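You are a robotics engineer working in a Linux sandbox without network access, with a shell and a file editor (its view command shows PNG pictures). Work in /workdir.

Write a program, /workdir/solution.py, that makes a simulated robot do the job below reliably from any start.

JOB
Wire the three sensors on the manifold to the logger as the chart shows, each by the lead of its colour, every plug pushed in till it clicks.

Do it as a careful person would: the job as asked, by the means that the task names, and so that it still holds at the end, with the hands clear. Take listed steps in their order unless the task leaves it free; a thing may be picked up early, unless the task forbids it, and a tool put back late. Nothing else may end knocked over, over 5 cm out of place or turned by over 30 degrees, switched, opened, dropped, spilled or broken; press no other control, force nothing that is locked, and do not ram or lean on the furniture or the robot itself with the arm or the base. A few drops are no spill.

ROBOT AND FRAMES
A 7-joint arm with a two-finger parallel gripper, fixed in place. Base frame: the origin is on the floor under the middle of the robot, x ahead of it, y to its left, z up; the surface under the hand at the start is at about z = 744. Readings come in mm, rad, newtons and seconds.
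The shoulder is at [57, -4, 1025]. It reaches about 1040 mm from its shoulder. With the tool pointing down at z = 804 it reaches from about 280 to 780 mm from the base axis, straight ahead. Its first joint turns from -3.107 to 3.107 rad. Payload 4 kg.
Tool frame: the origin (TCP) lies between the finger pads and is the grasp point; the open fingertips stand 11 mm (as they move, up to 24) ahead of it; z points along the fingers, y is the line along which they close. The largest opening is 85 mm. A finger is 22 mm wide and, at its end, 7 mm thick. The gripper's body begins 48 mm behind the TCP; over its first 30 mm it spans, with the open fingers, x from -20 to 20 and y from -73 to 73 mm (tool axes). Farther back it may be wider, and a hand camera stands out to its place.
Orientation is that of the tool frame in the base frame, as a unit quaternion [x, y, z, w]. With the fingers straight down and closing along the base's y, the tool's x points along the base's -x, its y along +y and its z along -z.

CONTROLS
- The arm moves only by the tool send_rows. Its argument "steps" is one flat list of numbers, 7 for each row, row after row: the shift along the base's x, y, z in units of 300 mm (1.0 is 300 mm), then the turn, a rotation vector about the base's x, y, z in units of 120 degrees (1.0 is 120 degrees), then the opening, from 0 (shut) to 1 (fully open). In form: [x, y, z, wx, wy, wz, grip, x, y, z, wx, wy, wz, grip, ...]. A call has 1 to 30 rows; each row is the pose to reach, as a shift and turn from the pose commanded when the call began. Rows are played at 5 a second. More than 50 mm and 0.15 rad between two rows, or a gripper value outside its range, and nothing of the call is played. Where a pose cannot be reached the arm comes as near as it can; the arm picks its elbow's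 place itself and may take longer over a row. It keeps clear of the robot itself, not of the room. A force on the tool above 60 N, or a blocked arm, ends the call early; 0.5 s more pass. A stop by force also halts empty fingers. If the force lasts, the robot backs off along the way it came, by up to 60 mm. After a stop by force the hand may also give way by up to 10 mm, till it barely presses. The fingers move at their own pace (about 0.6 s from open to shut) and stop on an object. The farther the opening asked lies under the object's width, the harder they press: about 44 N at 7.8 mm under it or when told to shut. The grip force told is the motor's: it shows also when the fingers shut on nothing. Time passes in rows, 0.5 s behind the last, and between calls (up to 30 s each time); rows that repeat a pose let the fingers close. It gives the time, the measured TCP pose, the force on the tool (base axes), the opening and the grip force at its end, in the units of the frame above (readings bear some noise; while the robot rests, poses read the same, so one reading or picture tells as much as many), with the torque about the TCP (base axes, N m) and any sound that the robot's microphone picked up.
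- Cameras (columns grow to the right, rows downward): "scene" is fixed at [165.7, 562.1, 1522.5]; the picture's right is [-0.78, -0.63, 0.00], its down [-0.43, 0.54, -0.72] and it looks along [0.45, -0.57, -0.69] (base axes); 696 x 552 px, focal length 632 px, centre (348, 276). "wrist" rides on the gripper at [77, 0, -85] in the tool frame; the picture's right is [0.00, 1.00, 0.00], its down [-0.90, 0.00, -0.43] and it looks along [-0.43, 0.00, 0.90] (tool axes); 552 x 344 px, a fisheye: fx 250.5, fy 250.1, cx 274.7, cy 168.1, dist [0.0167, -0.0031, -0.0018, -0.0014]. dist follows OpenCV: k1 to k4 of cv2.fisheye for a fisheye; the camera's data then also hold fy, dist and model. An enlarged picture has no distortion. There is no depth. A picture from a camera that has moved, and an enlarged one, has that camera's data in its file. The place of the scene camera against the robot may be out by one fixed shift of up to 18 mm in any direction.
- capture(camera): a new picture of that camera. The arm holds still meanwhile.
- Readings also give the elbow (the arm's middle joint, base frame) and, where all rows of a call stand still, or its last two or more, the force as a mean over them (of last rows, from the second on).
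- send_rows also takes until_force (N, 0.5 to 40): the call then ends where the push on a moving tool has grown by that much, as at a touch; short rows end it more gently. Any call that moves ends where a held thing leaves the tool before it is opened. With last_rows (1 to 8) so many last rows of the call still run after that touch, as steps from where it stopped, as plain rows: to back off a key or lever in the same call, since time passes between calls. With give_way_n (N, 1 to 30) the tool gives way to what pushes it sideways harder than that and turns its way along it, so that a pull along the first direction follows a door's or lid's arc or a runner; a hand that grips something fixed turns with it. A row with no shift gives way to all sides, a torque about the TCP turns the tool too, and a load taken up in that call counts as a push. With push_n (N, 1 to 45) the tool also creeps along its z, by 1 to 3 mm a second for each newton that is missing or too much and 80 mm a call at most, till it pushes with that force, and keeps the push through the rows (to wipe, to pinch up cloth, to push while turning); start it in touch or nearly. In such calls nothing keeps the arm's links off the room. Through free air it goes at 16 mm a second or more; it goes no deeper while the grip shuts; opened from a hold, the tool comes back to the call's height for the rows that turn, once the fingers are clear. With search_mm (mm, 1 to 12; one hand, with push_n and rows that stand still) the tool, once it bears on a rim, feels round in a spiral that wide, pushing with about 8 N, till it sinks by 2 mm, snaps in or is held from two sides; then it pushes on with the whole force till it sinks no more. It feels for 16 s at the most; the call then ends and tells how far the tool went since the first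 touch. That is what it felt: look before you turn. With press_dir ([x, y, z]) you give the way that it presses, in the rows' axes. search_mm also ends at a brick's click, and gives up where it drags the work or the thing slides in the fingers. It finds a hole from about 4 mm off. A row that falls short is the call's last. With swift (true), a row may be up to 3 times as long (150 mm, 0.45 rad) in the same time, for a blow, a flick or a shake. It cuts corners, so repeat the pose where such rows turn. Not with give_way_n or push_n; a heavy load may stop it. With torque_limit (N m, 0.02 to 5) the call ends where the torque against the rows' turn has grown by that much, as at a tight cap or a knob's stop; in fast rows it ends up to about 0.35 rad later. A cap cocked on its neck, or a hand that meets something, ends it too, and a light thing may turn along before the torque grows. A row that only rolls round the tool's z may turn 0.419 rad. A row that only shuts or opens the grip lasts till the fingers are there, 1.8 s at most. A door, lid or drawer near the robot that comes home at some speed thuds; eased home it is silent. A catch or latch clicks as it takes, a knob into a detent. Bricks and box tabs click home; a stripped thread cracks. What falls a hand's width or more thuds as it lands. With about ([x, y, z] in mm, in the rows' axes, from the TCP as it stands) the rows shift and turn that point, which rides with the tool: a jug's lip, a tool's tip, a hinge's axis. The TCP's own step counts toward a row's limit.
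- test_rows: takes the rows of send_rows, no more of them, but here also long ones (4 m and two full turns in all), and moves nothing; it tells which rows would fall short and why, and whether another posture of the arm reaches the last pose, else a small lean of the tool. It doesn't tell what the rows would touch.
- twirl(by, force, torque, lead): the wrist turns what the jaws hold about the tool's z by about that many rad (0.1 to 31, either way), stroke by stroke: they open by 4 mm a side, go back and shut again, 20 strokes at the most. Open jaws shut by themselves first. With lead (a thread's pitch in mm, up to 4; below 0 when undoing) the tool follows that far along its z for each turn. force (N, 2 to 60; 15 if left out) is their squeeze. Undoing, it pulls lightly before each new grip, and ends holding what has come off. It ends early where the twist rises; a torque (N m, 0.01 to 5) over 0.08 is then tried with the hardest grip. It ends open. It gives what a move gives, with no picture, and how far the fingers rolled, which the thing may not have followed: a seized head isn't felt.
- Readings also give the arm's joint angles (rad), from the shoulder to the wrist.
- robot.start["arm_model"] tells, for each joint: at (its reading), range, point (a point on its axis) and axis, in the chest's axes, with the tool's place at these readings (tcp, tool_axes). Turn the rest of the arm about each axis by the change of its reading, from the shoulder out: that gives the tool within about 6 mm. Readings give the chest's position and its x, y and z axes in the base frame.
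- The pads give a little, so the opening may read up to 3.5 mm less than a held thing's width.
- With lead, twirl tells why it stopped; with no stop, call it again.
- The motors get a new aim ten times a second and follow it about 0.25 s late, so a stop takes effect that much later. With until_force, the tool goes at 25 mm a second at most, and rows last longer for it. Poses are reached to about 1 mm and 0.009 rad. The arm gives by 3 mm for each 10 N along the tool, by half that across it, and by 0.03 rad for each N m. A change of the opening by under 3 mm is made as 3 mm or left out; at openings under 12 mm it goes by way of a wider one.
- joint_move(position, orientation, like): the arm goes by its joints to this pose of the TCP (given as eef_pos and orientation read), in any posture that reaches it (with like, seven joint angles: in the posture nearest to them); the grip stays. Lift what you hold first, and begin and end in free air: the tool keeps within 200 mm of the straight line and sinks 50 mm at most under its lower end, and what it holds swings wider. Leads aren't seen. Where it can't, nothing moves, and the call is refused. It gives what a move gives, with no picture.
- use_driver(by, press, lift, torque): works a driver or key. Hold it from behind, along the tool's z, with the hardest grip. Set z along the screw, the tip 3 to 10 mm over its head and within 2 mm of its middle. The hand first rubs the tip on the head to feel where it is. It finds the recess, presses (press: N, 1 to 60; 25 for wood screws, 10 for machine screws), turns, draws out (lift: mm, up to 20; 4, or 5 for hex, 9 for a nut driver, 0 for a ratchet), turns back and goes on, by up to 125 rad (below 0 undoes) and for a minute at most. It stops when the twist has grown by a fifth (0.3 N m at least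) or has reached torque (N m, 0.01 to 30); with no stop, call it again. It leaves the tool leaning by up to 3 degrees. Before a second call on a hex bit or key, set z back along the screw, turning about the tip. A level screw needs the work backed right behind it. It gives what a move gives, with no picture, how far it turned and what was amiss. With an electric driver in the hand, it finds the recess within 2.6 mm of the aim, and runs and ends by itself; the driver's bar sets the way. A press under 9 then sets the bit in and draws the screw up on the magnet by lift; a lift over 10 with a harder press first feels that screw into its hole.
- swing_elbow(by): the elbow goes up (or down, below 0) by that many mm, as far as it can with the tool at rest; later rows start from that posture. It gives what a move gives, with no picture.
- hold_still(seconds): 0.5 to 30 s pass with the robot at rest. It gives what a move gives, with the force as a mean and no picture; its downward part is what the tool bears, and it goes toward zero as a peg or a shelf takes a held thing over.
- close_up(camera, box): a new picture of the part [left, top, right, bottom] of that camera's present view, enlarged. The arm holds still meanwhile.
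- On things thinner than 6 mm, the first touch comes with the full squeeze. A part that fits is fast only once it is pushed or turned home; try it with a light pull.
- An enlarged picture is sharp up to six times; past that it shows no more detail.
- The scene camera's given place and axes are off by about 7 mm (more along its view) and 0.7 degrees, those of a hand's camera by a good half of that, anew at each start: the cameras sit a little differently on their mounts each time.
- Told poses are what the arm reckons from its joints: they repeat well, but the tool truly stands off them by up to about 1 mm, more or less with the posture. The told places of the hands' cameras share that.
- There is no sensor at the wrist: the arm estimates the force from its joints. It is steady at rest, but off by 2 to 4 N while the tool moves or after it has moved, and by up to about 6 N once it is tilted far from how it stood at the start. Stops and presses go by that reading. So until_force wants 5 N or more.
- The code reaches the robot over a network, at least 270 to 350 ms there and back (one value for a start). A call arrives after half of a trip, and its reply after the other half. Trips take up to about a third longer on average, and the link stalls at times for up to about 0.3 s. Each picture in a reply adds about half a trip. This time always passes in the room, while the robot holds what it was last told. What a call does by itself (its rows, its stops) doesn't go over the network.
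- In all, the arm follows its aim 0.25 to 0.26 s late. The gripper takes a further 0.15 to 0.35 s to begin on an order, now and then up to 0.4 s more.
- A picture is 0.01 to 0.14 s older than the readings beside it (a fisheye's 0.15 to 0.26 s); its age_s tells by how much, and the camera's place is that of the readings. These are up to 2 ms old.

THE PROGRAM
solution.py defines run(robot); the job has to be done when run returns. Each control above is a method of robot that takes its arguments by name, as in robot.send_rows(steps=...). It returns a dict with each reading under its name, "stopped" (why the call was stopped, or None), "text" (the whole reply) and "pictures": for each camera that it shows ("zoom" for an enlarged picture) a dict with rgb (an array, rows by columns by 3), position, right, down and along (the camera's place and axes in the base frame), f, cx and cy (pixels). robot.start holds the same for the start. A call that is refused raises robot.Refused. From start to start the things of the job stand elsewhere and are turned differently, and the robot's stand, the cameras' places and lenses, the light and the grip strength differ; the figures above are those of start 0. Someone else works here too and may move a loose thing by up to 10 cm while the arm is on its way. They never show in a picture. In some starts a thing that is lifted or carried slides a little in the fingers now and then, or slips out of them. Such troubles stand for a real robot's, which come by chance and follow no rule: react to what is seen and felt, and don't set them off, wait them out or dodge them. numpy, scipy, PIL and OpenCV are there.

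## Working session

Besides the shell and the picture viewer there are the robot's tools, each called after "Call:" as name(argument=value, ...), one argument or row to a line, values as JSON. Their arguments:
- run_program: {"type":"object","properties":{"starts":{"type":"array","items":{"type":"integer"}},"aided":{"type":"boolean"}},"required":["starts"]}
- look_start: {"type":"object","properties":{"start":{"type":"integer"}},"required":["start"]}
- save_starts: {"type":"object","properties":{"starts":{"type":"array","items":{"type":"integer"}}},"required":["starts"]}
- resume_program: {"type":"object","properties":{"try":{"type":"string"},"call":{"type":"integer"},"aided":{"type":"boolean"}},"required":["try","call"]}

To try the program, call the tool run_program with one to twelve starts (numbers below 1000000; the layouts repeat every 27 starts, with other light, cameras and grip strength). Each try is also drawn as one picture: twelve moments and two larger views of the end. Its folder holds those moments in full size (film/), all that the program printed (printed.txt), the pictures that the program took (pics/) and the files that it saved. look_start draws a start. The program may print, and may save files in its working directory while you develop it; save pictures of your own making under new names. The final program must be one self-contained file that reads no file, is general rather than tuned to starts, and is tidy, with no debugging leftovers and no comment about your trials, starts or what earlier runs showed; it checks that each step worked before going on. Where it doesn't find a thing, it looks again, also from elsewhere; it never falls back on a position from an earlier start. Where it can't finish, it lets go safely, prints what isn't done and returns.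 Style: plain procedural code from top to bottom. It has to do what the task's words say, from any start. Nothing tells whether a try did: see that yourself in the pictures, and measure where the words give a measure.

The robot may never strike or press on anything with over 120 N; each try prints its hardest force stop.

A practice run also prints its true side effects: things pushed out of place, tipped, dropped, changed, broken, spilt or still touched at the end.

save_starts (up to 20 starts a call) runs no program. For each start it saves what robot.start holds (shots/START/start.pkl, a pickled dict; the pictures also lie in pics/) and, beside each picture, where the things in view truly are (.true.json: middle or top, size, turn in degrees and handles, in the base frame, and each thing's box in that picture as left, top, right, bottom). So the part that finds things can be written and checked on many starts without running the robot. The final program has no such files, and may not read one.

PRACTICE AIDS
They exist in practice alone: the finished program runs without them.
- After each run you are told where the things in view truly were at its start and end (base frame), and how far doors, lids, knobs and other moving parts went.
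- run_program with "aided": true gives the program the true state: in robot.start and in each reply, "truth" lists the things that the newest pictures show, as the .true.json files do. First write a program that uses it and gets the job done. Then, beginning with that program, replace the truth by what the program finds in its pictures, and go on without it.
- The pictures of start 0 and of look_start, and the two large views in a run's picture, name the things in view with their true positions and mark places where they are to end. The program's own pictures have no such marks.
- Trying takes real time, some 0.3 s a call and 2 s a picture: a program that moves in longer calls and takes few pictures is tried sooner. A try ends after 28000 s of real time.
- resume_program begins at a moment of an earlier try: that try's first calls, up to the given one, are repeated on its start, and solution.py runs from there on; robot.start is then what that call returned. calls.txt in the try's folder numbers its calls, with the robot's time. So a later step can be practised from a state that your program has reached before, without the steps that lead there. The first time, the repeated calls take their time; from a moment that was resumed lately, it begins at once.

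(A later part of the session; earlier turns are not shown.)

Call:
run_program(
  starts=[5415,5416,5417,5418,5419,5420,5421,5422,5423,5424,5425,5426],
)

```text
start 5415: the program ran to its end; ended at 467 s after 272 calls; force stops 0; side effects: none; picture: runs/043_start5415/film.png
truly, at the start (base frame, mm): red calibration lead middle [395.0, 193.0, 751.0]; red sensor plug middle [544.0, 434.0, 760.0], turned -127.0 degrees; red logger plug middle [441.0, -118.0, 757.0], turned -132.0 degrees; yellow calibration lead middle [433.0, 153.0, 751.0]; yellow sensor plug middle [581.0, 372.0, 760.0], turned -63.0 degrees; yellow logger plug middle [471.0, -26.0, 757.0], turned -64.0 degrees; blue calibration lead middle [422.0, 147.0, 754.0]; blue sensor plug middle [504.0, 218.0, 760.0], turned -114.0 degrees; blue logger plug middle [496.0, 36.0, 757.0], turned -108.0 degrees
truly, at the end (base frame, mm): red calibration lead middle [440.0, 149.0, 759.0]; red sensor plug middle [612.0, 400.0, 790.0], turned -99.0 degrees; red logger plug middle [537.0, -63.0, 790.0], turned -99.0 degrees; yellow calibration lead middle [473.0, 99.0, 761.0]; yellow sensor plug middle [594.0, 292.0, 790.0], turned -99.0 degrees; yellow logger plug middle [525.0, -134.0, 790.0], turned -99.0 degrees; blue calibration lead middle [481.0, 104.0, 772.0]; blue sensor plug middle [577.0, 184.0, 790.0], turned -99.0 degrees; blue logger plug middle [548.0, 7.0, 790.0], turned -99.0 degrees
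Done: all six plugs sit home as the chart shows.

start 5416: the program ran to its end; ended at 535 s after 270 calls; force stops 0; side effects: none; picture: runs/043_start5416/film.png
truly, at the start (base frame, mm): red calibration lead middle [487.0, 199.0, 746.0]; red sensor plug middle [614.0, 463.0, 755.0], turned -95.0 degrees; red logger plug middle [644.0, -58.0, 753.0], turned -81.0 degrees; yellow calibration lead middle [496.0, 188.0, 746.0]; yellow sensor plug middle [581.0, 391.0, 755.0], turned -90.0 degrees; yellow logger plug middle [602.0, -1.0, 753.0], turned -77.0 degrees; blue calibration lead middle [545.0, 166.0, 747.0]; blue sensor plug middle [628.0, 285.0, 755.0], turned -76.0 degrees; blue logger plug middle [584.0, 56.0, 753.0], turned -100.0 degrees
truly, at the end (base frame, mm): red calibration lead middle [500.0, 202.0, 754.0]; red sensor plug middle [635.0, 462.0, 784.0], turned -87.0 degrees; red logger plug middle [655.0, -5.0, 787.0], turned -86.0 degrees; yellow calibration lead middle [562.0, 135.0, 758.0]; yellow sensor plug middle [641.0, 354.0, 784.0], turned -87.0 degrees; yellow logger plug middle [659.0, -80.0, 787.0], turned -87.0 degrees; blue calibration lead middle [583.0, 153.0, 767.0]; blue sensor plug middle [647.0, 248.0, 784.0], turned -87.0 degrees; blue logger plug middle [651.0, 70.0, 787.0], turned -87.0 degrees
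Done: all six plugs sit home as the chart shows.

start 5417: the program ran to its end; ended at 577 s after 285 calls; force stops 0; side effects: none; picture: runs/043_start5417/film.png
truly, at the start (base frame, mm): red calibration lead middle [463.0, 212.0, 735.0]; red sensor plug middle [514.0, 512.0, 744.0], turned -74.0 degrees; red logger plug middle [663.0, -17.0, 741.0], turned -74.0 degrees; yellow calibration lead middle [507.0, 194.0, 735.0]; yellow sensor plug middle [551.0, 435.0, 744.0], turned -44.0 degrees; yellow logger plug middle [658.0, 68.0, 741.0], turned -59.0 degrees; blue calibration lead middle [471.0, 139.0, 738.0]; blue sensor plug middle [537.0, 256.0, 745.0], turned -56.0 degrees; blue logger plug middle [554.0, 56.0, 742.0], turned -74.0 degrees
truly, at the end (base frame, mm): red calibration lead middle [521.0, 244.0, 743.0]; red sensor plug middle [614.0, 522.0, 775.0], turned -80.0 degrees; red logger plug middle [699.0, 56.0, 773.0], turned -80.0 degrees; yellow calibration lead middle [586.0, 186.0, 747.0]; yellow sensor plug middle [633.0, 410.0, 775.0], turned -79.0 degrees; yellow logger plug middle [710.0, -12.0, 774.0], turned -80.0 degrees; blue calibration lead middle [592.0, 209.0, 754.0]; blue sensor plug middle [653.0, 299.0, 775.0], turned -80.0 degrees; blue logger plug middle [687.0, 125.0, 773.0], turned -80.0 degrees
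Done: all six plugs sit home as the chart shows.

start 5418: the program ran to its end; ended at 564 s after 288 calls; force stops 0; side effects: none; picture: runs/043_start5418/film.png
truly, at the start (base frame, mm): red calibration lead middle [463.0, 79.0, 757.0]; red sensor plug middle [621.0, 346.0, 759.0], turned -96.0 degrees; red logger plug middle [506.0, -181.0, 756.0], turned -102.0 degrees; yellow calibration lead middle [357.0, 69.0, 751.0]; yellow sensor plug middle [444.0, 280.0, 759.0], turned -82.0 degrees; yellow logger plug middle [483.0, -108.0, 756.0], turned -82.0 degrees; blue calibration lead middle [367.0, -33.0, 750.0]; blue sensor plug middle [474.0, 44.0, 759.0], turned -108.0 degrees; blue logger plug middle [402.0, -163.0, 756.0], turned -113.0 degrees
truly, at the end (base frame, mm): red calibration lead middle [487.0, 66.0, 759.0]; red sensor plug middle [638.0, 330.0, 789.0], turned -100.0 degrees; red logger plug middle [554.0, -134.0, 789.0], turned -100.0 degrees; yellow calibration lead middle [488.0, 27.0, 763.0]; yellow sensor plug middle [617.0, 220.0, 789.0], turned -100.0 degrees; yellow logger plug middle [541.0, -205.0, 789.0], turned -100.0 degrees; blue calibration lead middle [500.0, 40.0, 766.0]; blue sensor plug middle [597.0, 111.0, 789.0], turned -101.0 degrees; blue logger plug middle [566.0, -64.0, 789.0], turned -100.0 degrees
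Done: all six plugs sit home as the chart shows.

start 5419: the program ran to its end; ended at 525 s after 284 calls; force stops 0; side effects: none; picture: runs/043_start5419/film.png
truly, at the start (base frame, mm): red calibration lead middle [371.0, 312.0, 752.0]; red sensor plug middle [423.0, 633.0, 761.0], turned -64.0 degrees; red logger plug middle [555.0, 66.0, 759.0], turned -73.0 degrees; yellow calibration lead middle [405.0, 270.0, 752.0]; yellow sensor plug middle [478.0, 464.0, 761.0], turned -83.0 degrees; yellow logger plug middle [530.0, 152.0, 759.0], turned -45.0 degrees; blue calibration lead middle [454.0, 303.0, 753.0]; blue sensor plug middle [519.0, 355.0, 761.0], turned -132.0 degrees; blue logger plug middle [545.0, 206.0, 759.0], turned -98.0 degrees
truly, at the end (base frame, mm): red calibration lead middle [434.0, 302.0, 760.0]; red sensor plug middle [510.0, 584.0, 791.0], turned -76.0 degrees; red logger plug middle [627.0, 128.0, 791.0], turned -76.0 degrees; yellow calibration lead middle [507.0, 247.0, 763.0]; yellow sensor plug middle [538.0, 477.0, 791.0], turned -75.0 degrees; yellow logger plug middle [645.0, 58.0, 791.0], turned -76.0 degrees; blue calibration lead middle [507.0, 262.0, 775.0]; blue sensor plug middle [566.0, 370.0, 791.0], turned -76.0 degrees; blue logger plug middle [609.0, 198.0, 791.0], turned -75.0 degrees
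Done: all six plugs sit home as the chart shows.

start 5420: the program ran to its end; ended at 472 s after 265 calls; force stops 0; side effects: none; picture: runs/043_start5420/film.png
truly, at the start (base frame, mm): red calibration lead middle [368.0, 350.0, 746.0]; red sensor plug middle [444.0, 647.0, 753.0], turned -79.0 degrees; red logger plug middle [554.0, 71.0, 751.0], turned -101.0 degrees; yellow calibration lead middle [305.0, 339.0, 745.0]; yellow sensor plug middle [367.0, 527.0, 754.0], turned -58.0 degrees; yellow logger plug middle [486.0, 231.0, 751.0], turned -70.0 degrees; blue calibration lead middle [430.0, 193.0, 745.0]; blue sensor plug middle [454.0, 305.0, 753.0], turned -55.0 degrees; blue logger plug middle [554.0, 142.0, 751.0], turned -64.0 degrees
truly, at the end (base frame, mm): red calibration lead middle [385.0, 374.0, 756.0]; red sensor plug middle [455.0, 661.0, 784.0], turned -76.0 degrees; red logger plug middle [570.0, 202.0, 784.0], turned -76.0 degrees; yellow calibration lead middle [452.0, 323.0, 755.0]; yellow sensor plug middle [483.0, 552.0, 784.0], turned -76.0 degrees; yellow logger plug middle [588.0, 131.0, 784.0], turned -76.0 degrees; blue calibration lead middle [450.0, 347.0, 766.0]; blue sensor plug middle [510.0, 442.0, 784.0], turned -76.0 degrees; blue logger plug middle [552.0, 274.0, 784.0], turned -76.0 degrees
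Done: all six plugs sit home as the chart shows.

start 5421: the program ran to its end; ended at 542 s after 272 calls; force stops 0; side effects: none; picture: runs/043_start5421/film.png
truly, at the start (base frame, mm): red calibration lead middle [435.0, 290.0, 740.0]; red sensor plug middle [556.0, 588.0, 748.0], turned -73.0 degrees; red logger plug middle [578.0, -23.0, 745.0], turned -114.0 degrees; yellow calibration lead middle [452.0, 272.0, 740.0]; yellow sensor plug middle [473.0, 486.0, 748.0], turned -81.0 degrees; yellow logger plug middle [589.0, 148.0, 745.0], turned -39.0 degrees; blue calibration lead middle [458.0, 342.0, 741.0]; blue sensor plug middle [567.0, 438.0, 748.0], turned -70.0 degrees; blue logger plug middle [511.0, 238.0, 745.0], turned -94.0 degrees
truly, at the end (base frame, mm): red calibration lead middle [459.0, 320.0, 747.0]; red sensor plug middle [589.0, 577.0, 778.0], turned -90.0 degrees; red logger plug middle [594.0, 105.0, 777.0], turned -90.0 degrees; yellow calibration lead middle [503.0, 247.0, 750.0]; yellow sensor plug middle [590.0, 465.0, 778.0], turned -90.0 degrees; yellow logger plug middle [595.0, 35.0, 777.0], turned -90.0 degrees; blue calibration lead middle [510.0, 270.0, 759.0]; blue sensor plug middle [591.0, 353.0, 778.0], turned -90.0 degrees; blue logger plug middle [594.0, 176.0, 777.0], turned -90.0 degrees
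Done: all six plugs sit home as the chart shows.

start 5422: the program ran to its end; ended at 483 s after 254 calls; force stops 0; side effects: none; picture: runs/043_start5422/film.png
truly, at the start (base frame, mm): red calibration lead middle [377.0, 161.0, 752.0]; red sensor plug middle [554.0, 442.0, 761.0], turned -81.0 degrees; red logger plug middle [444.0, -140.0, 759.0], turned -81.0 degrees; yellow calibration lead middle [388.0, 158.0, 752.0]; yellow sensor plug middle [489.0, 367.0, 761.0], turned -84.0 degrees; yellow logger plug middle [475.0, 6.0, 759.0], turned -54.0 degrees; blue calibration lead middle [423.0, 195.0, 753.0]; blue sensor plug middle [477.0, 317.0, 761.0], turned -66.0 degrees; blue logger plug middle [520.0, 135.0, 759.0], turned -63.0 degrees
truly, at the end (base frame, mm): red calibration lead middle [436.0, 244.0, 759.0]; red sensor plug middle [598.0, 484.0, 790.0], turned -92.0 degrees; red logger plug middle [575.0, 17.0, 792.0], turned -92.0 degrees; yellow calibration lead middle [496.0, 166.0, 763.0]; yellow sensor plug middle [594.0, 377.0, 790.0], turned -92.0 degrees; yellow logger plug middle [572.0, -56.0, 792.0], turned -92.0 degrees; blue calibration lead middle [501.0, 186.0, 775.0]; blue sensor plug middle [590.0, 270.0, 790.0], turned -92.0 degrees; blue logger plug middle [578.0, 91.0, 792.0], turned -92.0 degrees
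Done: all six plugs sit home as the chart shows.

start 5423: the program ran to its end; ended at 530 s after 283 calls; force stops 0; side effects: none; picture: runs/043_start5423/film.png
truly, at the start (base frame, mm): red calibration lead middle [451.0, 60.0, 744.0]; red sensor plug middle [583.0, 303.0, 753.0], turned -126.0 degrees; red logger plug middle [571.0, -202.0, 751.0], turned -88.0 degrees; yellow calibration lead middle [422.0, 63.0, 741.0]; yellow sensor plug middle [497.0, 228.0, 753.0], turned -119.0 degrees; yellow logger plug middle [523.0, -166.0, 751.0], turned -95.0 degrees; blue calibration lead middle [539.0, 105.0, 745.0]; blue sensor plug middle [638.0, 154.0, 753.0], turned -141.0 degrees; blue logger plug middle [567.0, -22.0, 751.0], turned -108.0 degrees
truly, at the end (base frame, mm): red calibration lead middle [582.0, 83.0, 753.0]; red sensor plug middle [704.0, 376.0, 784.0], turned -91.0 degrees; red logger plug middle [699.0, -97.0, 783.0], turned -91.0 degrees; yellow calibration lead middle [608.0, 57.0, 755.0]; yellow sensor plug middle [702.0, 263.0, 784.0], turned -90.0 degrees; yellow logger plug middle [698.0, -169.0, 783.0], turned -90.0 degrees; blue calibration lead middle [617.0, 64.0, 762.0]; blue sensor plug middle [701.0, 150.0, 784.0], turned -91.0 degrees; blue logger plug middle [700.0, -25.0, 783.0], turned -91.0 degrees
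Done: all six plugs sit home as the chart shows.

start 5424: the program ran to its end; ended at 498 s after 270 calls; force stops 0; side effects: none; picture: runs/043_start5424/film.png
truly, at the start (base frame, mm): red calibration lead middle [376.0, 170.0, 740.0]; red sensor plug middle [467.0, 434.0, 750.0], turned -117.0 degrees; red logger plug middle [513.0, -119.0, 747.0], turned -102.0 degrees; yellow calibration lead middle [458.0, 141.0, 741.0]; yellow sensor plug middle [576.0, 329.0, 750.0], turned -94.0 degrees; yellow logger plug middle [550.0, -60.0, 747.0], turned -94.0 degrees; blue calibration lead middle [430.0, 137.0, 743.0]; blue sensor plug middle [504.0, 266.0, 750.0], turned -71.0 degrees; blue logger plug middle [487.0, -5.0, 747.0], turned -120.0 degrees
truly, at the end (base frame, mm): red calibration lead middle [476.0, 173.0, 748.0]; red sensor plug middle [626.0, 440.0, 781.0], turned -93.0 degrees; red logger plug middle [605.0, -35.0, 780.0], turned -93.0 degrees; yellow calibration lead middle [523.0, 113.0, 752.0]; yellow sensor plug middle [620.0, 325.0, 781.0], turned -93.0 degrees; yellow logger plug middle [601.0, -107.0, 780.0], turned -93.0 degrees; blue calibration lead middle [527.0, 130.0, 763.0]; blue sensor plug middle [615.0, 211.0, 781.0], turned -93.0 degrees; blue logger plug middle [608.0, 38.0, 780.0], turned -92.0 degrees
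Done: all six plugs sit home as the chart shows.

start 5425: the program ran to its end; ended at 476 s after 254 calls; force stops 0; side effects: none; picture: runs/043_start5425/film.png
truly, at the start (base frame, mm): red calibration lead middle [315.0, 330.0, 750.0]; red sensor plug middle [408.0, 612.0, 759.0], turned -109.0 degrees; red logger plug middle [441.0, 75.0, 757.0], turned -72.0 degrees; yellow calibration lead middle [386.0, 354.0, 751.0]; yellow sensor plug middle [426.0, 554.0, 759.0], turned -99.0 degrees; yellow logger plug middle [533.0, 134.0, 757.0], turned -114.0 degrees; blue calibration lead middle [423.0, 349.0, 751.0]; blue sensor plug middle [501.0, 451.0, 759.0], turned -96.0 degrees; blue logger plug middle [485.0, 213.0, 757.0], turned -118.0 degrees
truly, at the end (base frame, mm): red calibration lead middle [372.0, 330.0, 758.0]; red sensor plug middle [487.0, 588.0, 788.0], turned -78.0 degrees; red logger plug middle [579.0, 130.0, 789.0], turned -78.0 degrees; yellow calibration lead middle [464.0, 251.0, 760.0]; yellow sensor plug middle [509.0, 484.0, 788.0], turned -78.0 degrees; yellow logger plug middle [593.0, 61.0, 789.0], turned -79.0 degrees; blue calibration lead middle [467.0, 273.0, 773.0]; blue sensor plug middle [530.0, 379.0, 788.0], turned -79.0 degrees; blue logger plug middle [565.0, 200.0, 789.0], turned -78.0 degrees
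Done: all six plugs sit home as the chart shows.

start 5426: the program ran to its end; ended at 528 s after 275 calls; force stops 0; side effects: none; picture: runs/043_start5426/film.png
truly, at the start (base frame, mm): red calibration lead middle [409.0, 84.0, 734.0]; red sensor plug middle [506.0, 323.0, 743.0], turned -144.0 degrees; red logger plug middle [512.0, -232.0, 740.0], turned -121.0 degrees; yellow calibration lead middle [440.0, 41.0, 734.0]; yellow sensor plug middle [579.0, 266.0, 743.0], turned -62.0 degrees; yellow logger plug middle [491.0, -146.0, 740.0], turned -76.0 degrees; blue calibration lead middle [460.0, 84.0, 737.0]; blue sensor plug middle [529.0, 120.0, 743.0], turned -126.0 degrees; blue logger plug middle [549.0, -8.0, 740.0], turned -101.0 degrees
truly, at the end (base frame, mm): red calibration lead middle [469.0, 55.0, 741.0]; red sensor plug middle [656.0, 306.0, 775.0], turned -100.0 degrees; red logger plug middle [573.0, -162.0, 773.0], turned -100.0 degrees; yellow calibration lead middle [512.0, 0.0, 745.0]; yellow sensor plug middle [635.0, 193.0, 775.0], turned -100.0 degrees; yellow logger plug middle [561.0, -231.0, 773.0], turned -100.0 degrees; blue calibration lead middle [522.0, 11.0, 757.0]; blue sensor plug middle [614.0, 80.0, 775.0], turned -101.0 degrees; blue logger plug middle [586.0, -92.0, 772.0], turned -100.0 degrees
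Done: all six plugs sit home as the chart shows.
```

View /workdir/runs/043_start5418/film.png

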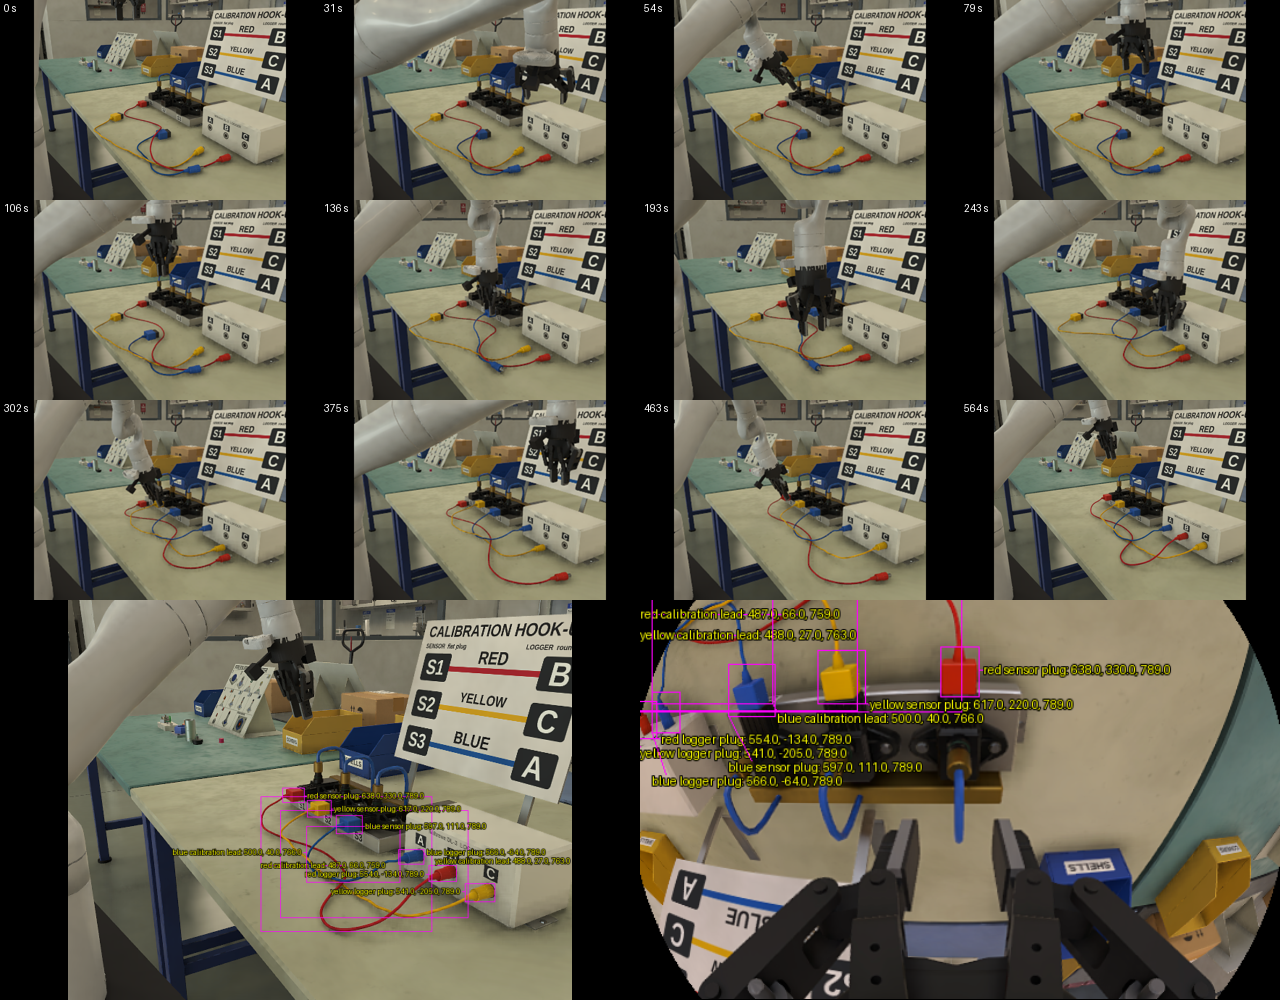

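```bash
cd /workdir && ls runs/043_start5418 runs/043_start5418/film && cat runs/043_start5418/printed.txt && sed -n 1,5p runs/043_start5418/calls.txt && sed -n 70,130p runs/043_start5418/calls.txt
```

```text
runs/043_start5418:
calls.txt
film
film.png
pics
printed.txt
solution.py

runs/043_start5418/film:
00_0s.png
01_31s.png
02_54s.png
03_79s.png
04_106s.png
05_136s.png
06_193s.png
07_243s.png
08_302s.png
09_375s.png
10_463s.png
11_564s.png
Done: all six plugs sit home as the chart shows.
1 11.9 s joint_move
2 13.8 s swing_elbow
3 16.3 s send_rows
4 16.6 s close_up
5 17.3 s close_up
70 100.1 s send_rows
71 102.3 s send_rows
72 102.7 s close_up
73 103.4 s close_up
74 104.1 s close_up
75 106.5 s send_rows
76 106.8 s close_up
77 108.9 s send_rows
78 109.3 s close_up
79 111.2 s send_rows
80 113.8 s send_rows
81 115.8 s send_rows
82 116.1 s close_up
83 119.4 s send_rows
84 120.7 s send_rows
85 126.5 s send_rows
86 128.0 s send_rows
87 129.4 s swing_elbow
88 130.8 s swing_elbow
89 132.3 s swing_elbow
90 133.9 s swing_elbow
91 134.3 s close_up
92 136.2 s send_rows
93 137.4 s send_rows
94 139.7 s send_rows
95 141.7 s send_rows
96 149.8 s send_rows
97 151.8 s send_rows
98 153.9 s send_rows
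99 160.5 s send_rows
100 167.2 s send_rows
101 169.2 s send_rows
102 171.3 s send_rows
103 173.6 s send_rows
104 180.0 s send_rows
105 182.0 s swing_elbow
106 184.3 s send_rows
107 184.6 s close_up
108 185.3 s close_up
109 186.0 s close_up
110 188.8 s send_rows
111 189.1 s close_up
112 193.0 s send_rows
113 193.4 s close_up
114 195.3 s send_rows
115 197.9 s send_rows
116 199.4 s send_rows
117 199.7 s close_up
118 203.1 s send_rows
119 206.8 s send_rows
120 213.7 s send_rows
121 215.2 s send_rows
122 216.5 s swing_elbow
123 217.9 s swing_elbow
124 218.3 s close_up
125 220.2 s send_rows
126 221.4 s send_rows
127 223.8 s send_rows
128 225.9 s send_rows
129 227.9 s send_rows
130 230.0 s send_rows
```

```bash
cd /workdir && sed -n 420,860p solution.py
```

```text
        misses = []
        for kind, index, picture, pixel in sights:
            camera = remounted(picture, x[:6])
            ray = unit(camera_axes(camera) @ camera_rays(camera, pixel))
            misses.append(np.cross(places[kinds.index(kind), index] - camera["position"], ray))
        return np.r_[np.ravel(misses) / 0.3, x[:3] / [3.0, 3.0, 6.0], x[3:6] / 0.005, (x[6:] - guess[6:]) / 30.0]

    guess = np.r_[np.zeros(6), np.ravel(list(rows.values()))]
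    fit = least_squares(misfit, guess, loss="soft_l1", x_scale="jac")
    misses = np.linalg.norm(fit.fun[:3 * len(sights)].reshape(-1, 3), axis=1) * 0.3
    return dict(zip(kinds, fit.x[6:].reshape(-1, 3, 3))), fit.x[:6], misses


def measure_sockets(arm, rows, sights):
    """The sockets' exact places, if the sights agree. This also calibrates the hand's camera."""
    rows, arm["mount_error"], misses = triangulate(rows, sights)

    sockets = []
    for kind, row in rows.items():
        for index, place in enumerate(row):
            views = [remounted(s[2], arm["mount_error"]) for s, miss in zip(sights, misses)
                     if s[:2] == (kind, index) and miss < 1.5]
            if len(views) < 2:
                return None
            sockets.append({"kind": kind, "at": place, "heading": row_heading(row), "views": views,
                            "size": 1.03, "filled": False})
    return sockets


# ---------------------------------------------------------------- chart and labels

def glyphs(ink):
    """The characters in an upright patch of ink, from left to right, each scaled to a square."""
    count, labels, stats, _ = cv2.connectedComponentsWithStats(ink.astype(np.uint8))
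    height, width = ink.shape
    inner = [k for k in range(1, count) if stats[k, 0] > 0 and stats[k, 1] > 0
             and stats[k, 0] + stats[k, 2] < width and stats[k, 1] + stats[k, 3] < height]
    tallest = max((stats[k, 3] for k in inner), default=0)
    found = []
    for k in sorted(inner, key=lambda k: stats[k, 0]):
        x, y, w, h = stats[k, :4]
        if h > 0.7 * tallest and h > 0.25 * height:
            square = cv2.resize((labels[y:y + h, x:x + w] == k).astype(np.float32), (24, 24),
                                interpolation=cv2.INTER_AREA)
            square = cv2.GaussianBlur(square, (0, 0), 0.8).ravel()
            found.append(unit(square - square.mean() + 1e-6))
    return found


def read_label(socket):
    """The last character of a socket's label in each view that shows it whole: dark under a
    sensor's socket, light over the logger's."""
    found = []
    for view in socket["views"]:
        if socket["kind"] == "flat":
            middle = socket["at"] - UP * 22 - ahead(socket["heading"]) * 3
            patch = face_patch(view, middle, socket["heading"], 17, 12)
            paper = cv2.morphologyEx(patch, cv2.MORPH_CLOSE, np.ones((31, 31), np.uint8))
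            characters, wanted = glyphs(patch < 0.6 * paper), 2
        else:
            patch = face_patch(view, socket["at"] + UP * 25, socket["heading"], 15, 14)
            paper = cv2.morphologyEx(patch, cv2.MORPH_CLOSE, np.ones((61, 61), np.uint8))
            characters, wanted = glyphs(patch > 0.6 * paper), 1
        if len(characters) == wanted:
            found.append(characters[-1])
    return found


def read_chart(picture):
    """For each colour, the characters on the dark plates at the two ends of its line."""
    upright = {**picture, "rgb": np.ascontiguousarray(picture["rgb"][::-1, ::-1])}
    if picture["down"][2] < 0:
        upright = picture
    image = grey(upright)
    paper = cv2.morphologyEx(image, cv2.MORPH_CLOSE, np.ones((71, 71), np.uint8))
    chart = {}
    for colour, mask in colour_masks(upright).items():
        count, labels, stats, _ = cv2.connectedComponentsWithStats(mask)
        for k in np.flatnonzero(stats[1:, 2] > 70) + 1:
            points = np.argwhere(labels == k)[:, ::-1].astype(float)
            middle = points.mean(0)
            _, spread, (way, _) = np.linalg.svd(points - middle, full_matrices=False)
            way = way * np.sign(way[0])
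            length = spread[0] * np.sqrt(12 / len(points))
            if spread[1] > 0.1 * spread[0] or way[0] < 0.8:
                continue
            ends = {}
            for side in (-1, 1):
                grid = plane_grid(middle + side * way * 0.7 * length, way, np.array([-way[1], way[0]]),
                                  0.25 * length, 0.17 * length, length / 400)
                characters = glyphs(sample(image, grid, 255) > 0.6 * sample(paper, grid, 255))
                if len(characters) in (1, 2):
                    ends["flat" if len(characters) == 2 else "round"] = characters[-1]
            if len(ends) == 2:
                chart[colour] = ends
    return chart


def match_labels(chart, sockets):
    """The socket of each plug, by matching the chart's characters with the sockets' labels.
    One label of a row may be hidden: its socket is then the one that is left."""
    wiring = {}
    for kind in PLUGS:
        row = [socket for socket in sockets if socket["kind"] == kind]
        likeness = np.array([[max((chart[colour][kind] @ glyph for glyph in label), default=0.0)
                              for colour in COLOURS] for label in map(read_label, row)])
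        legible = likeness.max(1) > 0.65
        scores = sorted((sum(likeness[k, c] for c, k in enumerate(order) if legible[k]), order)
                        for order in permutations(range(3)))
        if legible.sum() < 2 or scores[-1][0] - scores[-2][0] < 0.15:
            return None
        wiring.update({(colour, kind): row[k] for colour, k in zip(COLOURS, scores[-1][1])})
    return wiring


def find_wiring(arm, sockets):
    """Read the chart that stands behind the sockets, from one viewpoint after another."""
    heading = sockets[0]["heading"]
    middle = (sockets[0]["at"] + sockets[-1]["at"]) / 2 + ahead(heading) * 200 + UP * 200
    chart = {}
    for aside, raised, turn in ((0, 0, 0), (0, 60, 0), (120, 30, 0), (-120, 30, 0), (0, 0, 0.3), (0, 0, -0.3)):
        target = middle + left(heading) * aside + UP * raised
        aim_camera(arm, target, heading + turn, 0.95, 500, tilt=0.22)
        chart.update(read_chart(zoom(arm, target, 270)))
        wiring = match_labels(chart, sockets) if len(chart) == len(COLOURS) else None
        if wiring:
            return wiring
    return None


# ---------------------------------------------------------------- plugs

def part_points(sections):
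    angles = np.radians(np.arange(7.5, 360, 15))
    cos, sin = np.cos(angles), np.sin(angles)
    return np.concatenate([np.c_[np.full(len(angles), x), np.sign(cos) * (w - r) + r * cos,
                                 np.sign(sin) * (h - r) + r * sin] for x, w, h, r in sections])


def on_plug(plug, points):
    """Where points of the plug's model lie in the base frame."""
    return plug["at"] + np.asarray(points, float) @ plug["rot"].as_matrix().T * plug["size"]


def plug_heading(plug):
    return heading_of(plug["rot"].apply([1, 0, 0]))


def outline(picture, plug):
    """Points of the model that lie on its outline in a picture, with their outward normals."""
    hulls, points, normals, owners = [], [], [], []
    for number, sections in enumerate(PLUGS[plug["kind"]]["parts"]):
        corners = part_points(sections)
        pixels = project(picture, on_plug(plug, corners)).astype(np.float32)
        order = cv2.convexHull(pixels, clockwise=False, returnPoints=False).ravel()
        hulls.append(pixels[order])
        order = np.r_[order, order[0]]
        sides = np.diff(pixels[order], axis=0)
        walked = np.r_[0, np.cumsum(np.linalg.norm(sides, axis=1))]
        stops = np.arange(0, walked[-1], max(1.5, 0.6 * pixels_per_mm(picture, plug["at"])))
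        side = sides[np.searchsorted(walked, stops, "right") - 1]
        points.append(np.stack([np.interp(stops, walked, corners[order, k]) for k in range(3)], 1))
        normals.append(np.c_[side[:, 1], -side[:, 0]] / np.linalg.norm(side, axis=1, keepdims=True))
        owners += [number] * len(stops)
    points, normals = np.concatenate(points), np.concatenate(normals)
    pixels = project(picture, on_plug(plug, points))
    margin = 0.3 * pixels_per_mm(picture, plug["at"])
    free = [all(number == owner or cv2.pointPolygonTest(hull, pixel.tolist(), True) < -margin
                for number, hull in enumerate(hulls)) for pixel, owner in zip(pixels, owners)]
    return points[free], normals[free]


def nearest_edges(image, pixels, normals, reach, scale):
    """How far along each normal the lead's colour falls off most steeply, and how steeply."""
    offsets = np.arange(-reach * scale - 1, reach * scale + 1.1, 0.5)
    profiles = sample(image, pixels[:, None] + offsets[None, :, None] * normals[:, None], np.nan)
    fall = np.nan_to_num(profiles[:, :-2] - profiles[:, 2:])
    best = np.clip(fall.argmax(1), 1, fall.shape[1] - 2)
    before, peak, after = (fall[np.arange(len(best)), best + k] for k in (-1, 0, 1))
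    between = np.clip(0.5 * (after - before) / np.maximum(2 * peak - before - after, 1e-6), -1, 1)
    return (offsets[best + 1] + 0.5 * between) / scale, peak


def shifted(plug, change):
    """The plug moved along and turned about its own axes, and changed in size."""
    return {**plug, "at": plug["at"] + plug["rot"].apply(change[:3]),
            "rot": plug["rot"] * Rotation.from_rotvec(change[3:6]), "size": plug["size"] + change[6]}


def fit_plug(pictures, guess, leeway, reaches=(5, 3, 2, 1.2, 0.8, 0.8)):
    """Fit the model's outline to the plug's edges. Leeway tells how far the guess may be off:
    along x, y and z, about them, and in size. "fit" is the least share of edges that agree."""
    mix = np.array(COLOURS[guess["colour"]]["mix"], np.float32)
    images = [cv2.GaussianBlur(p["rgb"].astype(np.float32) @ mix, (0, 0), 1.2) for p in pictures]
    change, leeway = np.zeros(7), np.asarray(leeway, float)
    for reach in reaches:
        plug = shifted(guess, change)
        matrix, misses, shares = [np.diag(1 / leeway)], [-change / leeway], []
        for picture, image in zip(pictures, images):
            points, normals = outline(picture, plug)
            scale = pixels_per_mm(picture, plug["at"])
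            pixels = project(picture, on_plug(plug, points))
            miss, strength = nearest_edges(image, pixels, normals, max(reach, 2.5 / scale), scale)
            sharp = strength > max(0.2 * np.percentile(strength, 80), 2.0)
            moved = [project(picture, on_plug(shifted(guess, change + 1e-3 * e), points)) for e in np.eye(7)]
            slopes = np.stack([((m - pixels) * normals).sum(1) / (1e-3 * scale) for m in moved], 1)
            weight = sharp / np.sqrt(1 + (miss / (0.3 * reach)) ** 2) / 0.6
            matrix.append(slopes * weight[:, None])
            misses.append(miss * weight)
            shares.append(np.mean(sharp & (np.abs(miss) < 0.4 + 1 / scale)))
        change = change + np.linalg.lstsq(np.concatenate(matrix), np.concatenate(misses), rcond=None)[0]
    return {**shifted(guess, change), "fit": min(shares)}


def silhouette(picture, plug, parts):
    mask = np.zeros(picture["rgb"].shape[:2], np.uint8)
    for sections in parts:
        pixels = np.clip(project(picture, on_plug(plug, part_points(sections))), -2000, 2000)
        cv2.fillConvexPoly(mask, cv2.convexHull((pixels * 8).astype(np.int32)), 1, shift=3)
    return mask


def lying_plug(picture, mask, colour, place, bench):
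    """The kind and pose of a plug on the bench that best cover a thick spot of a colour mask."""
    stub = [(-36.0, 1.5, 1.5, 1.5), (-26.0, 2.0, 2.0, 2.0)]
    u, v = project(picture, place)
    near = cv2.circle(np.zeros_like(mask), (int(u), int(v)), int(32 * pixels_per_mm(picture, place)), 1, -1) & mask
    best, most = None, 0.0
    for kind, shape in PLUGS.items():
        level = UP * (bench + shape["height"] / 2)
        middle = onto_plane(picture, (u, v), level)
        for heading in np.radians(np.arange(0, 360, 15)):
            for along in (0, -4):
                plug = {"colour": colour, "kind": kind, "size": 1.03, "at": middle + ahead(heading) * along,
                        "rot": Rotation.from_euler("z", heading)}
                drawn = silhouette(picture, plug, shape["parts"] + [stub])
                overlap = np.count_nonzero(drawn & mask) / np.count_nonzero(drawn | near)
                if overlap > most:
                    best, most = plug, overlap
    if most < 0.5:
        return None
    plug = fit_plug([picture], best, (6, 6, 1.5, 0.02, 0.04, 0.3, 0.03))
    return plug if plug["fit"] > 0.55 else None


def plugs_in(picture, bench):
    """All plugs that lie on the bench in a picture."""
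    height, width = picture["rgb"].shape[:2]
    masks = colour_masks(picture)
    coloured = np.any(list(masks.values()), 0).astype(np.uint8)
    middle = onto_plane(picture, (width / 2, height / 2), UP * (bench + 10))
    grid = plane_grid(middle, ahead(0), left(0), 320, 320, 1.0)
    pixels = project(picture, grid)
    found = []
    for colour in COLOURS:
        above = sample(masks[colour], pixels)
        bridged = cv2.morphologyEx(above, cv2.MORPH_CLOSE, np.ones((9, 9), np.uint8))
        above |= bridged & cv2.dilate(sample(coloured, pixels), np.ones((3, 3), np.uint8))
        thickness = cv2.distanceTransform(above, cv2.DIST_L2, 5)
        count, labels, stats, _ = cv2.connectedComponentsWithStats((thickness > 5.5).astype(np.uint8))
        for k in range(1, count):
            if 12 < stats[k, 4] < 1500 and stats[k, 2:4].max() < 60:
                place = np.average(grid[labels == k], 0, thickness[labels == k] - 5)
                plug = lying_plug(picture, masks[colour], colour, place, bench)
                if plug:
                    found.append({**plug, "picture": picture})
    return found


def before_faces(place, sockets):
    """How far a place lies in front of the face of the nearest socket."""
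    socket = min(sockets, key=lambda s: np.linalg.norm(s["at"] - place))
    return (socket["at"] - place) @ ahead(socket["heading"])


def survey(arm, middle, heading, lean, sockets):
    """Look down on the bench round a place on it, and return the best sight of each plug."""
    aim_camera(arm, middle, heading, lean, 470, tilt=0.17)
    plugs = {}
    for aside in (0, 245, -245):
        for plug in plugs_in(zoom(arm, middle + left(heading) * aside, 185), middle[2]):
            name = (plug["colour"], plug["kind"])
            if sockets and gap_to(plug["at"][None], fixtures(sockets)) < 4:
                continue
            if name not in plugs or plug["fit"] > plugs[name]["fit"]:
                plugs[name] = plug
    return plugs


def find_plugs(arm, middle, heading, names, sockets=()):
    """Look for the named plugs from one viewpoint after another, till all of them are seen."""
    plugs = {}
    for swing, forward, turn, lean in BENCH_VIEWS:
        place = Rotation.from_euler("z", swing).apply(middle + ahead(heading) * forward)
        seen = survey(arm, place, heading + swing + turn, lean, sockets)
        plugs = {**{name: seen[name] for name in names if name in seen}, **plugs}
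        if len(plugs) == len(names):
            break
    return plugs


def middle_of_leads(scene):
    """Roughly where the leads lie: the thin coloured things that the scene camera sees in reach."""
    headings, reaches = [], []
    for mask in colour_masks(scene).values():
        count, labels = cv2.connectedComponents(mask)
        thickness = cv2.distanceTransform(mask, cv2.DIST_L2, 3)
        places = []
        for k in range(1, count):
            pixels = np.argwhere(labels == k)[:, ::-1]
            if len(pixels) < 40 or (camera_rays(scene, pixels) @ camera_axes(scene)[2]).max() > -0.05:
                continue
            points = onto_plane(scene, pixels, UP * (BENCH_GUESS + 10))
            radius = thickness[labels == k].max() / pixels_per_mm(scene, points.mean(0))
            if radius < 22 and 250 < np.median(np.hypot(points[:, 0], points[:, 1])) < 760:
                places.extend(points)
        if places:
            places = np.array(places)
            headings.append(np.percentile(np.arctan2(places[:, 1], places[:, 0]), [4, 96]).mean())
            reaches.append(np.median(np.hypot(places[:, 0], places[:, 1])))
    if not headings:
        return None
    return ahead(np.median(headings)) * np.clip(np.median(reaches), 480, 600) + UP * BENCH_GUESS


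# ---------------------------------------------------------------- taking a plug

def box(middle, heading, half_sizes):
    return {"middle": middle, "axes": Rotation.from_euler("z", heading).as_matrix(), "half": np.array(half_sizes)}


def fixtures(sockets):
    """Boxes round the logger, and round the manifold and its hoses."""
    boxes = []
    for kind, steps in (("round", [(-2, 50)]), ("flat", [(-2, 17), (40, 105)])):
        first, middle, last = (socket for socket in sockets if socket["kind"] == kind)
        heading, width = middle["heading"], 0.85 * np.linalg.norm(first["at"] - last["at"])
        boxes += [box(middle["at"] + ahead(heading) * (behind + 200), heading, (200, width, top))
                  for behind, top in steps]
    return boxes


def obstacles(sockets):
    """Boxes round the fixtures and round the plugs that are in."""
    return fixtures(sockets) + [box(socket["at"] - ahead(socket["heading"]) * 22, socket["heading"], (22, 15, 12))
                                for socket in sockets if socket["filled"]]


def gap_to(points, boxes):
    return min((np.abs((points - b["middle"]) @ b["axes"]) - b["half"]).max(1).min() for b in boxes)


def hand_points(opening):
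    """Points on the outside of the fingers, their links and the camera, in the tool frame."""
    profile = ((11, opening / 2 + 7, FINGERTIP), (11, opening / 2 + 9, 5), (12, opening / 2 + 12, -14),
               (18, opening / 2 + 28, -30), (20, 62, -50), (20, 68, -78))
    return np.array([(x * front, y * side, z) for x, y, z in profile for front in (-1, 1) for side in (-1, 0, 1)]
                    + [(x, y, -70) for x in (70, 105) for y in (-28, 0, 28)])


def clutter_round(plug):
    """Spots a millimetre apart round a plug, in three sets: those covered by leads on the bench,
    by cords that run over this plug, and by other plugs."""
    picture, heading, shape = plug["picture"], plug_heading(plug), PLUGS[plug["kind"]]
    grid = plane_grid(plug["at"] - UP * 3, ahead(heading), left(heading), 65, 50, 1.0)
    pixels = project(picture, grid)
    cord = [(-58.0, 8.0, 8.0, 8.0), (-25.0, 3.5, 3.5, 3.5)]
    spine = [(-33.0, 2.5, 2.5, 2.5), (33.0, 2.5, 2.5, 2.5)]
    own = sample(silhouette(picture, {**plug, "size": plug["size"] * 1.1}, shape["parts"] + [cord]), pixels)
    core = sample(silhouette(picture, {**plug, "size": plug["size"] * 0.8}, shape["parts"] + [spine]), pixels)
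    lying, crossing = np.zeros_like(own), np.zeros_like(own)
    for colour, mask in colour_masks(picture).items():
        seen = sample(mask, pixels)
        lying |= seen & ~own
        if colour != plug["colour"] and np.count_nonzero(seen & core) > 8:
            crossing |= seen
    standing = [plane_grid(on_plug(other, [7, 0, 0]), ahead(plug_heading(other)), left(plug_heading(other)),
                           21, PLUGS[other["kind"]]["width"] / 2, 1.0).reshape(-1, 3) for other in plug["others"]]
    return grid[lying > 0], grid[crossing > 0], np.concatenate([np.zeros((0, 3)), *standing])


def under_fingers(spots, point, heading, opening):
    """How many of the spots lie under the open fingers or between them."""
    along, across = (np.abs((spots - point) @ way(heading)) for way in (ahead, left))
    return np.count_nonzero((along < 13) & (across < opening / 2 + 8))


def plan_grip(plug, sockets, by_tail=False):
    """The grip that best keeps the hand off leads and fixtures, and in reach. Its cost is 0 at best.
    A hand that is turned against the plug turns the plug as it shuts."""
    shape, size, boxes = PLUGS[plug["kind"]], plug["size"], obstacles(sockets)
    lying, crossing, standing = clutter_round(plug)
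    heading, bench_heading = plug_heading(plug), sockets[0]["heading"]
    width, stations = shape["width"] * size, shape["hold"] * size + np.array([0, -3, 2])
    if by_tail:
        width, stations = 10.0, np.array([-29, -35, -41, -47]) * size
        heading += np.pi * (np.cos(heading - bench_heading) < 0)
    grips = []
    for turn, hold, play, lean in product((0, 0.2, -0.2, 0.4, -0.4, 0.6, -0.6), stations, (14, 8), shape["leans"]):
        opening = width / np.cos(turn) + 24 * abs(np.tan(turn)) + play
        point = plug["at"] + plug["rot"].apply([hold, 0, 0])
        covered = under_fingers(lying, point, heading + turn, opening)
        blocked = under_fingers(np.r_[crossing, standing], point, heading + turn, opening)
        over_bench = 5.0 if covered > 15 and not by_tail else 1.5
        sunk = (shape["height"] * size / 2 - over_bench - 11 * np.sin(lean)) / np.cos(lean)
        rot = tool_rotation(heading + turn, lean)
        pos = point - rot.apply([0, 0, FINGERTIP - sunk])
        gap = gap_to(pos + rot.apply(hand_points(opening)), boxes)
        cost = (covered / 20 + blocked / 4 + 25 * (len(crossing) > 0 and not by_tail)
                + 15 * abs(turn) + 0.3 * abs(hold - stations[0]) + 0.1 * (14 - play)
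                + 4 * abs(lean - shape["leans"][0]) + 1.5 * max(0.0, shape["sunk"] - sunk)
                + 2 * max(0.0, 5 - gap) + 60 * (gap < 0) + out_of_reach(pos, rot)
                + 60 * (np.cos(heading + turn - bench_heading) < 0))
        grips.append({"pos": pos, "rot": rot, "heading": heading + turn, "opening": opening, "cost": cost})
    return min(grips, key=lambda grip: grip["cost"])


def is_hemmed_in(plug, sockets, past):
    """Whether a plug should be drawn clear before it is taken, given what was done with it so far."""
    if past[-2:] == ["failed", "failed"]:
        return True
    cost = plan_grip(plug, sockets)["cost"]
    return (cost > HARD_GRIP * (1 + past.count("dragged")) ** 2
            and cost > plan_grip(plug, sockets, by_tail=True)["cost"])


def in_tool(arm, plug):
    back = arm["rot"].inv()
    return {**plug, "at": back.apply(plug["at"] - arm["pos"]), "rot": back * plug["rot"]}


def in_base(arm, held):
    return {**held, "at": arm["pos"] + arm["rot"].apply(held["at"]), "rot": arm["rot"] * held["rot"]}


def look_from_above(arm, plug, sockets):
    """The plug as seen from straight over it. None if it isn't where it was."""
    aim_camera(arm, plug["at"], heading_of(unit(plug["at"] * [1, 1, 0]) + ahead(sockets[0]["heading"])),
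               0.08, 290, tilt=0.02)
    picture = zoom(arm, plug["at"], 65)
    plug = fit_plug([picture], {**plug, "picture": picture}, (6, 6, 1.5, 0.02, 0.04, 0.3, 0.03))
```

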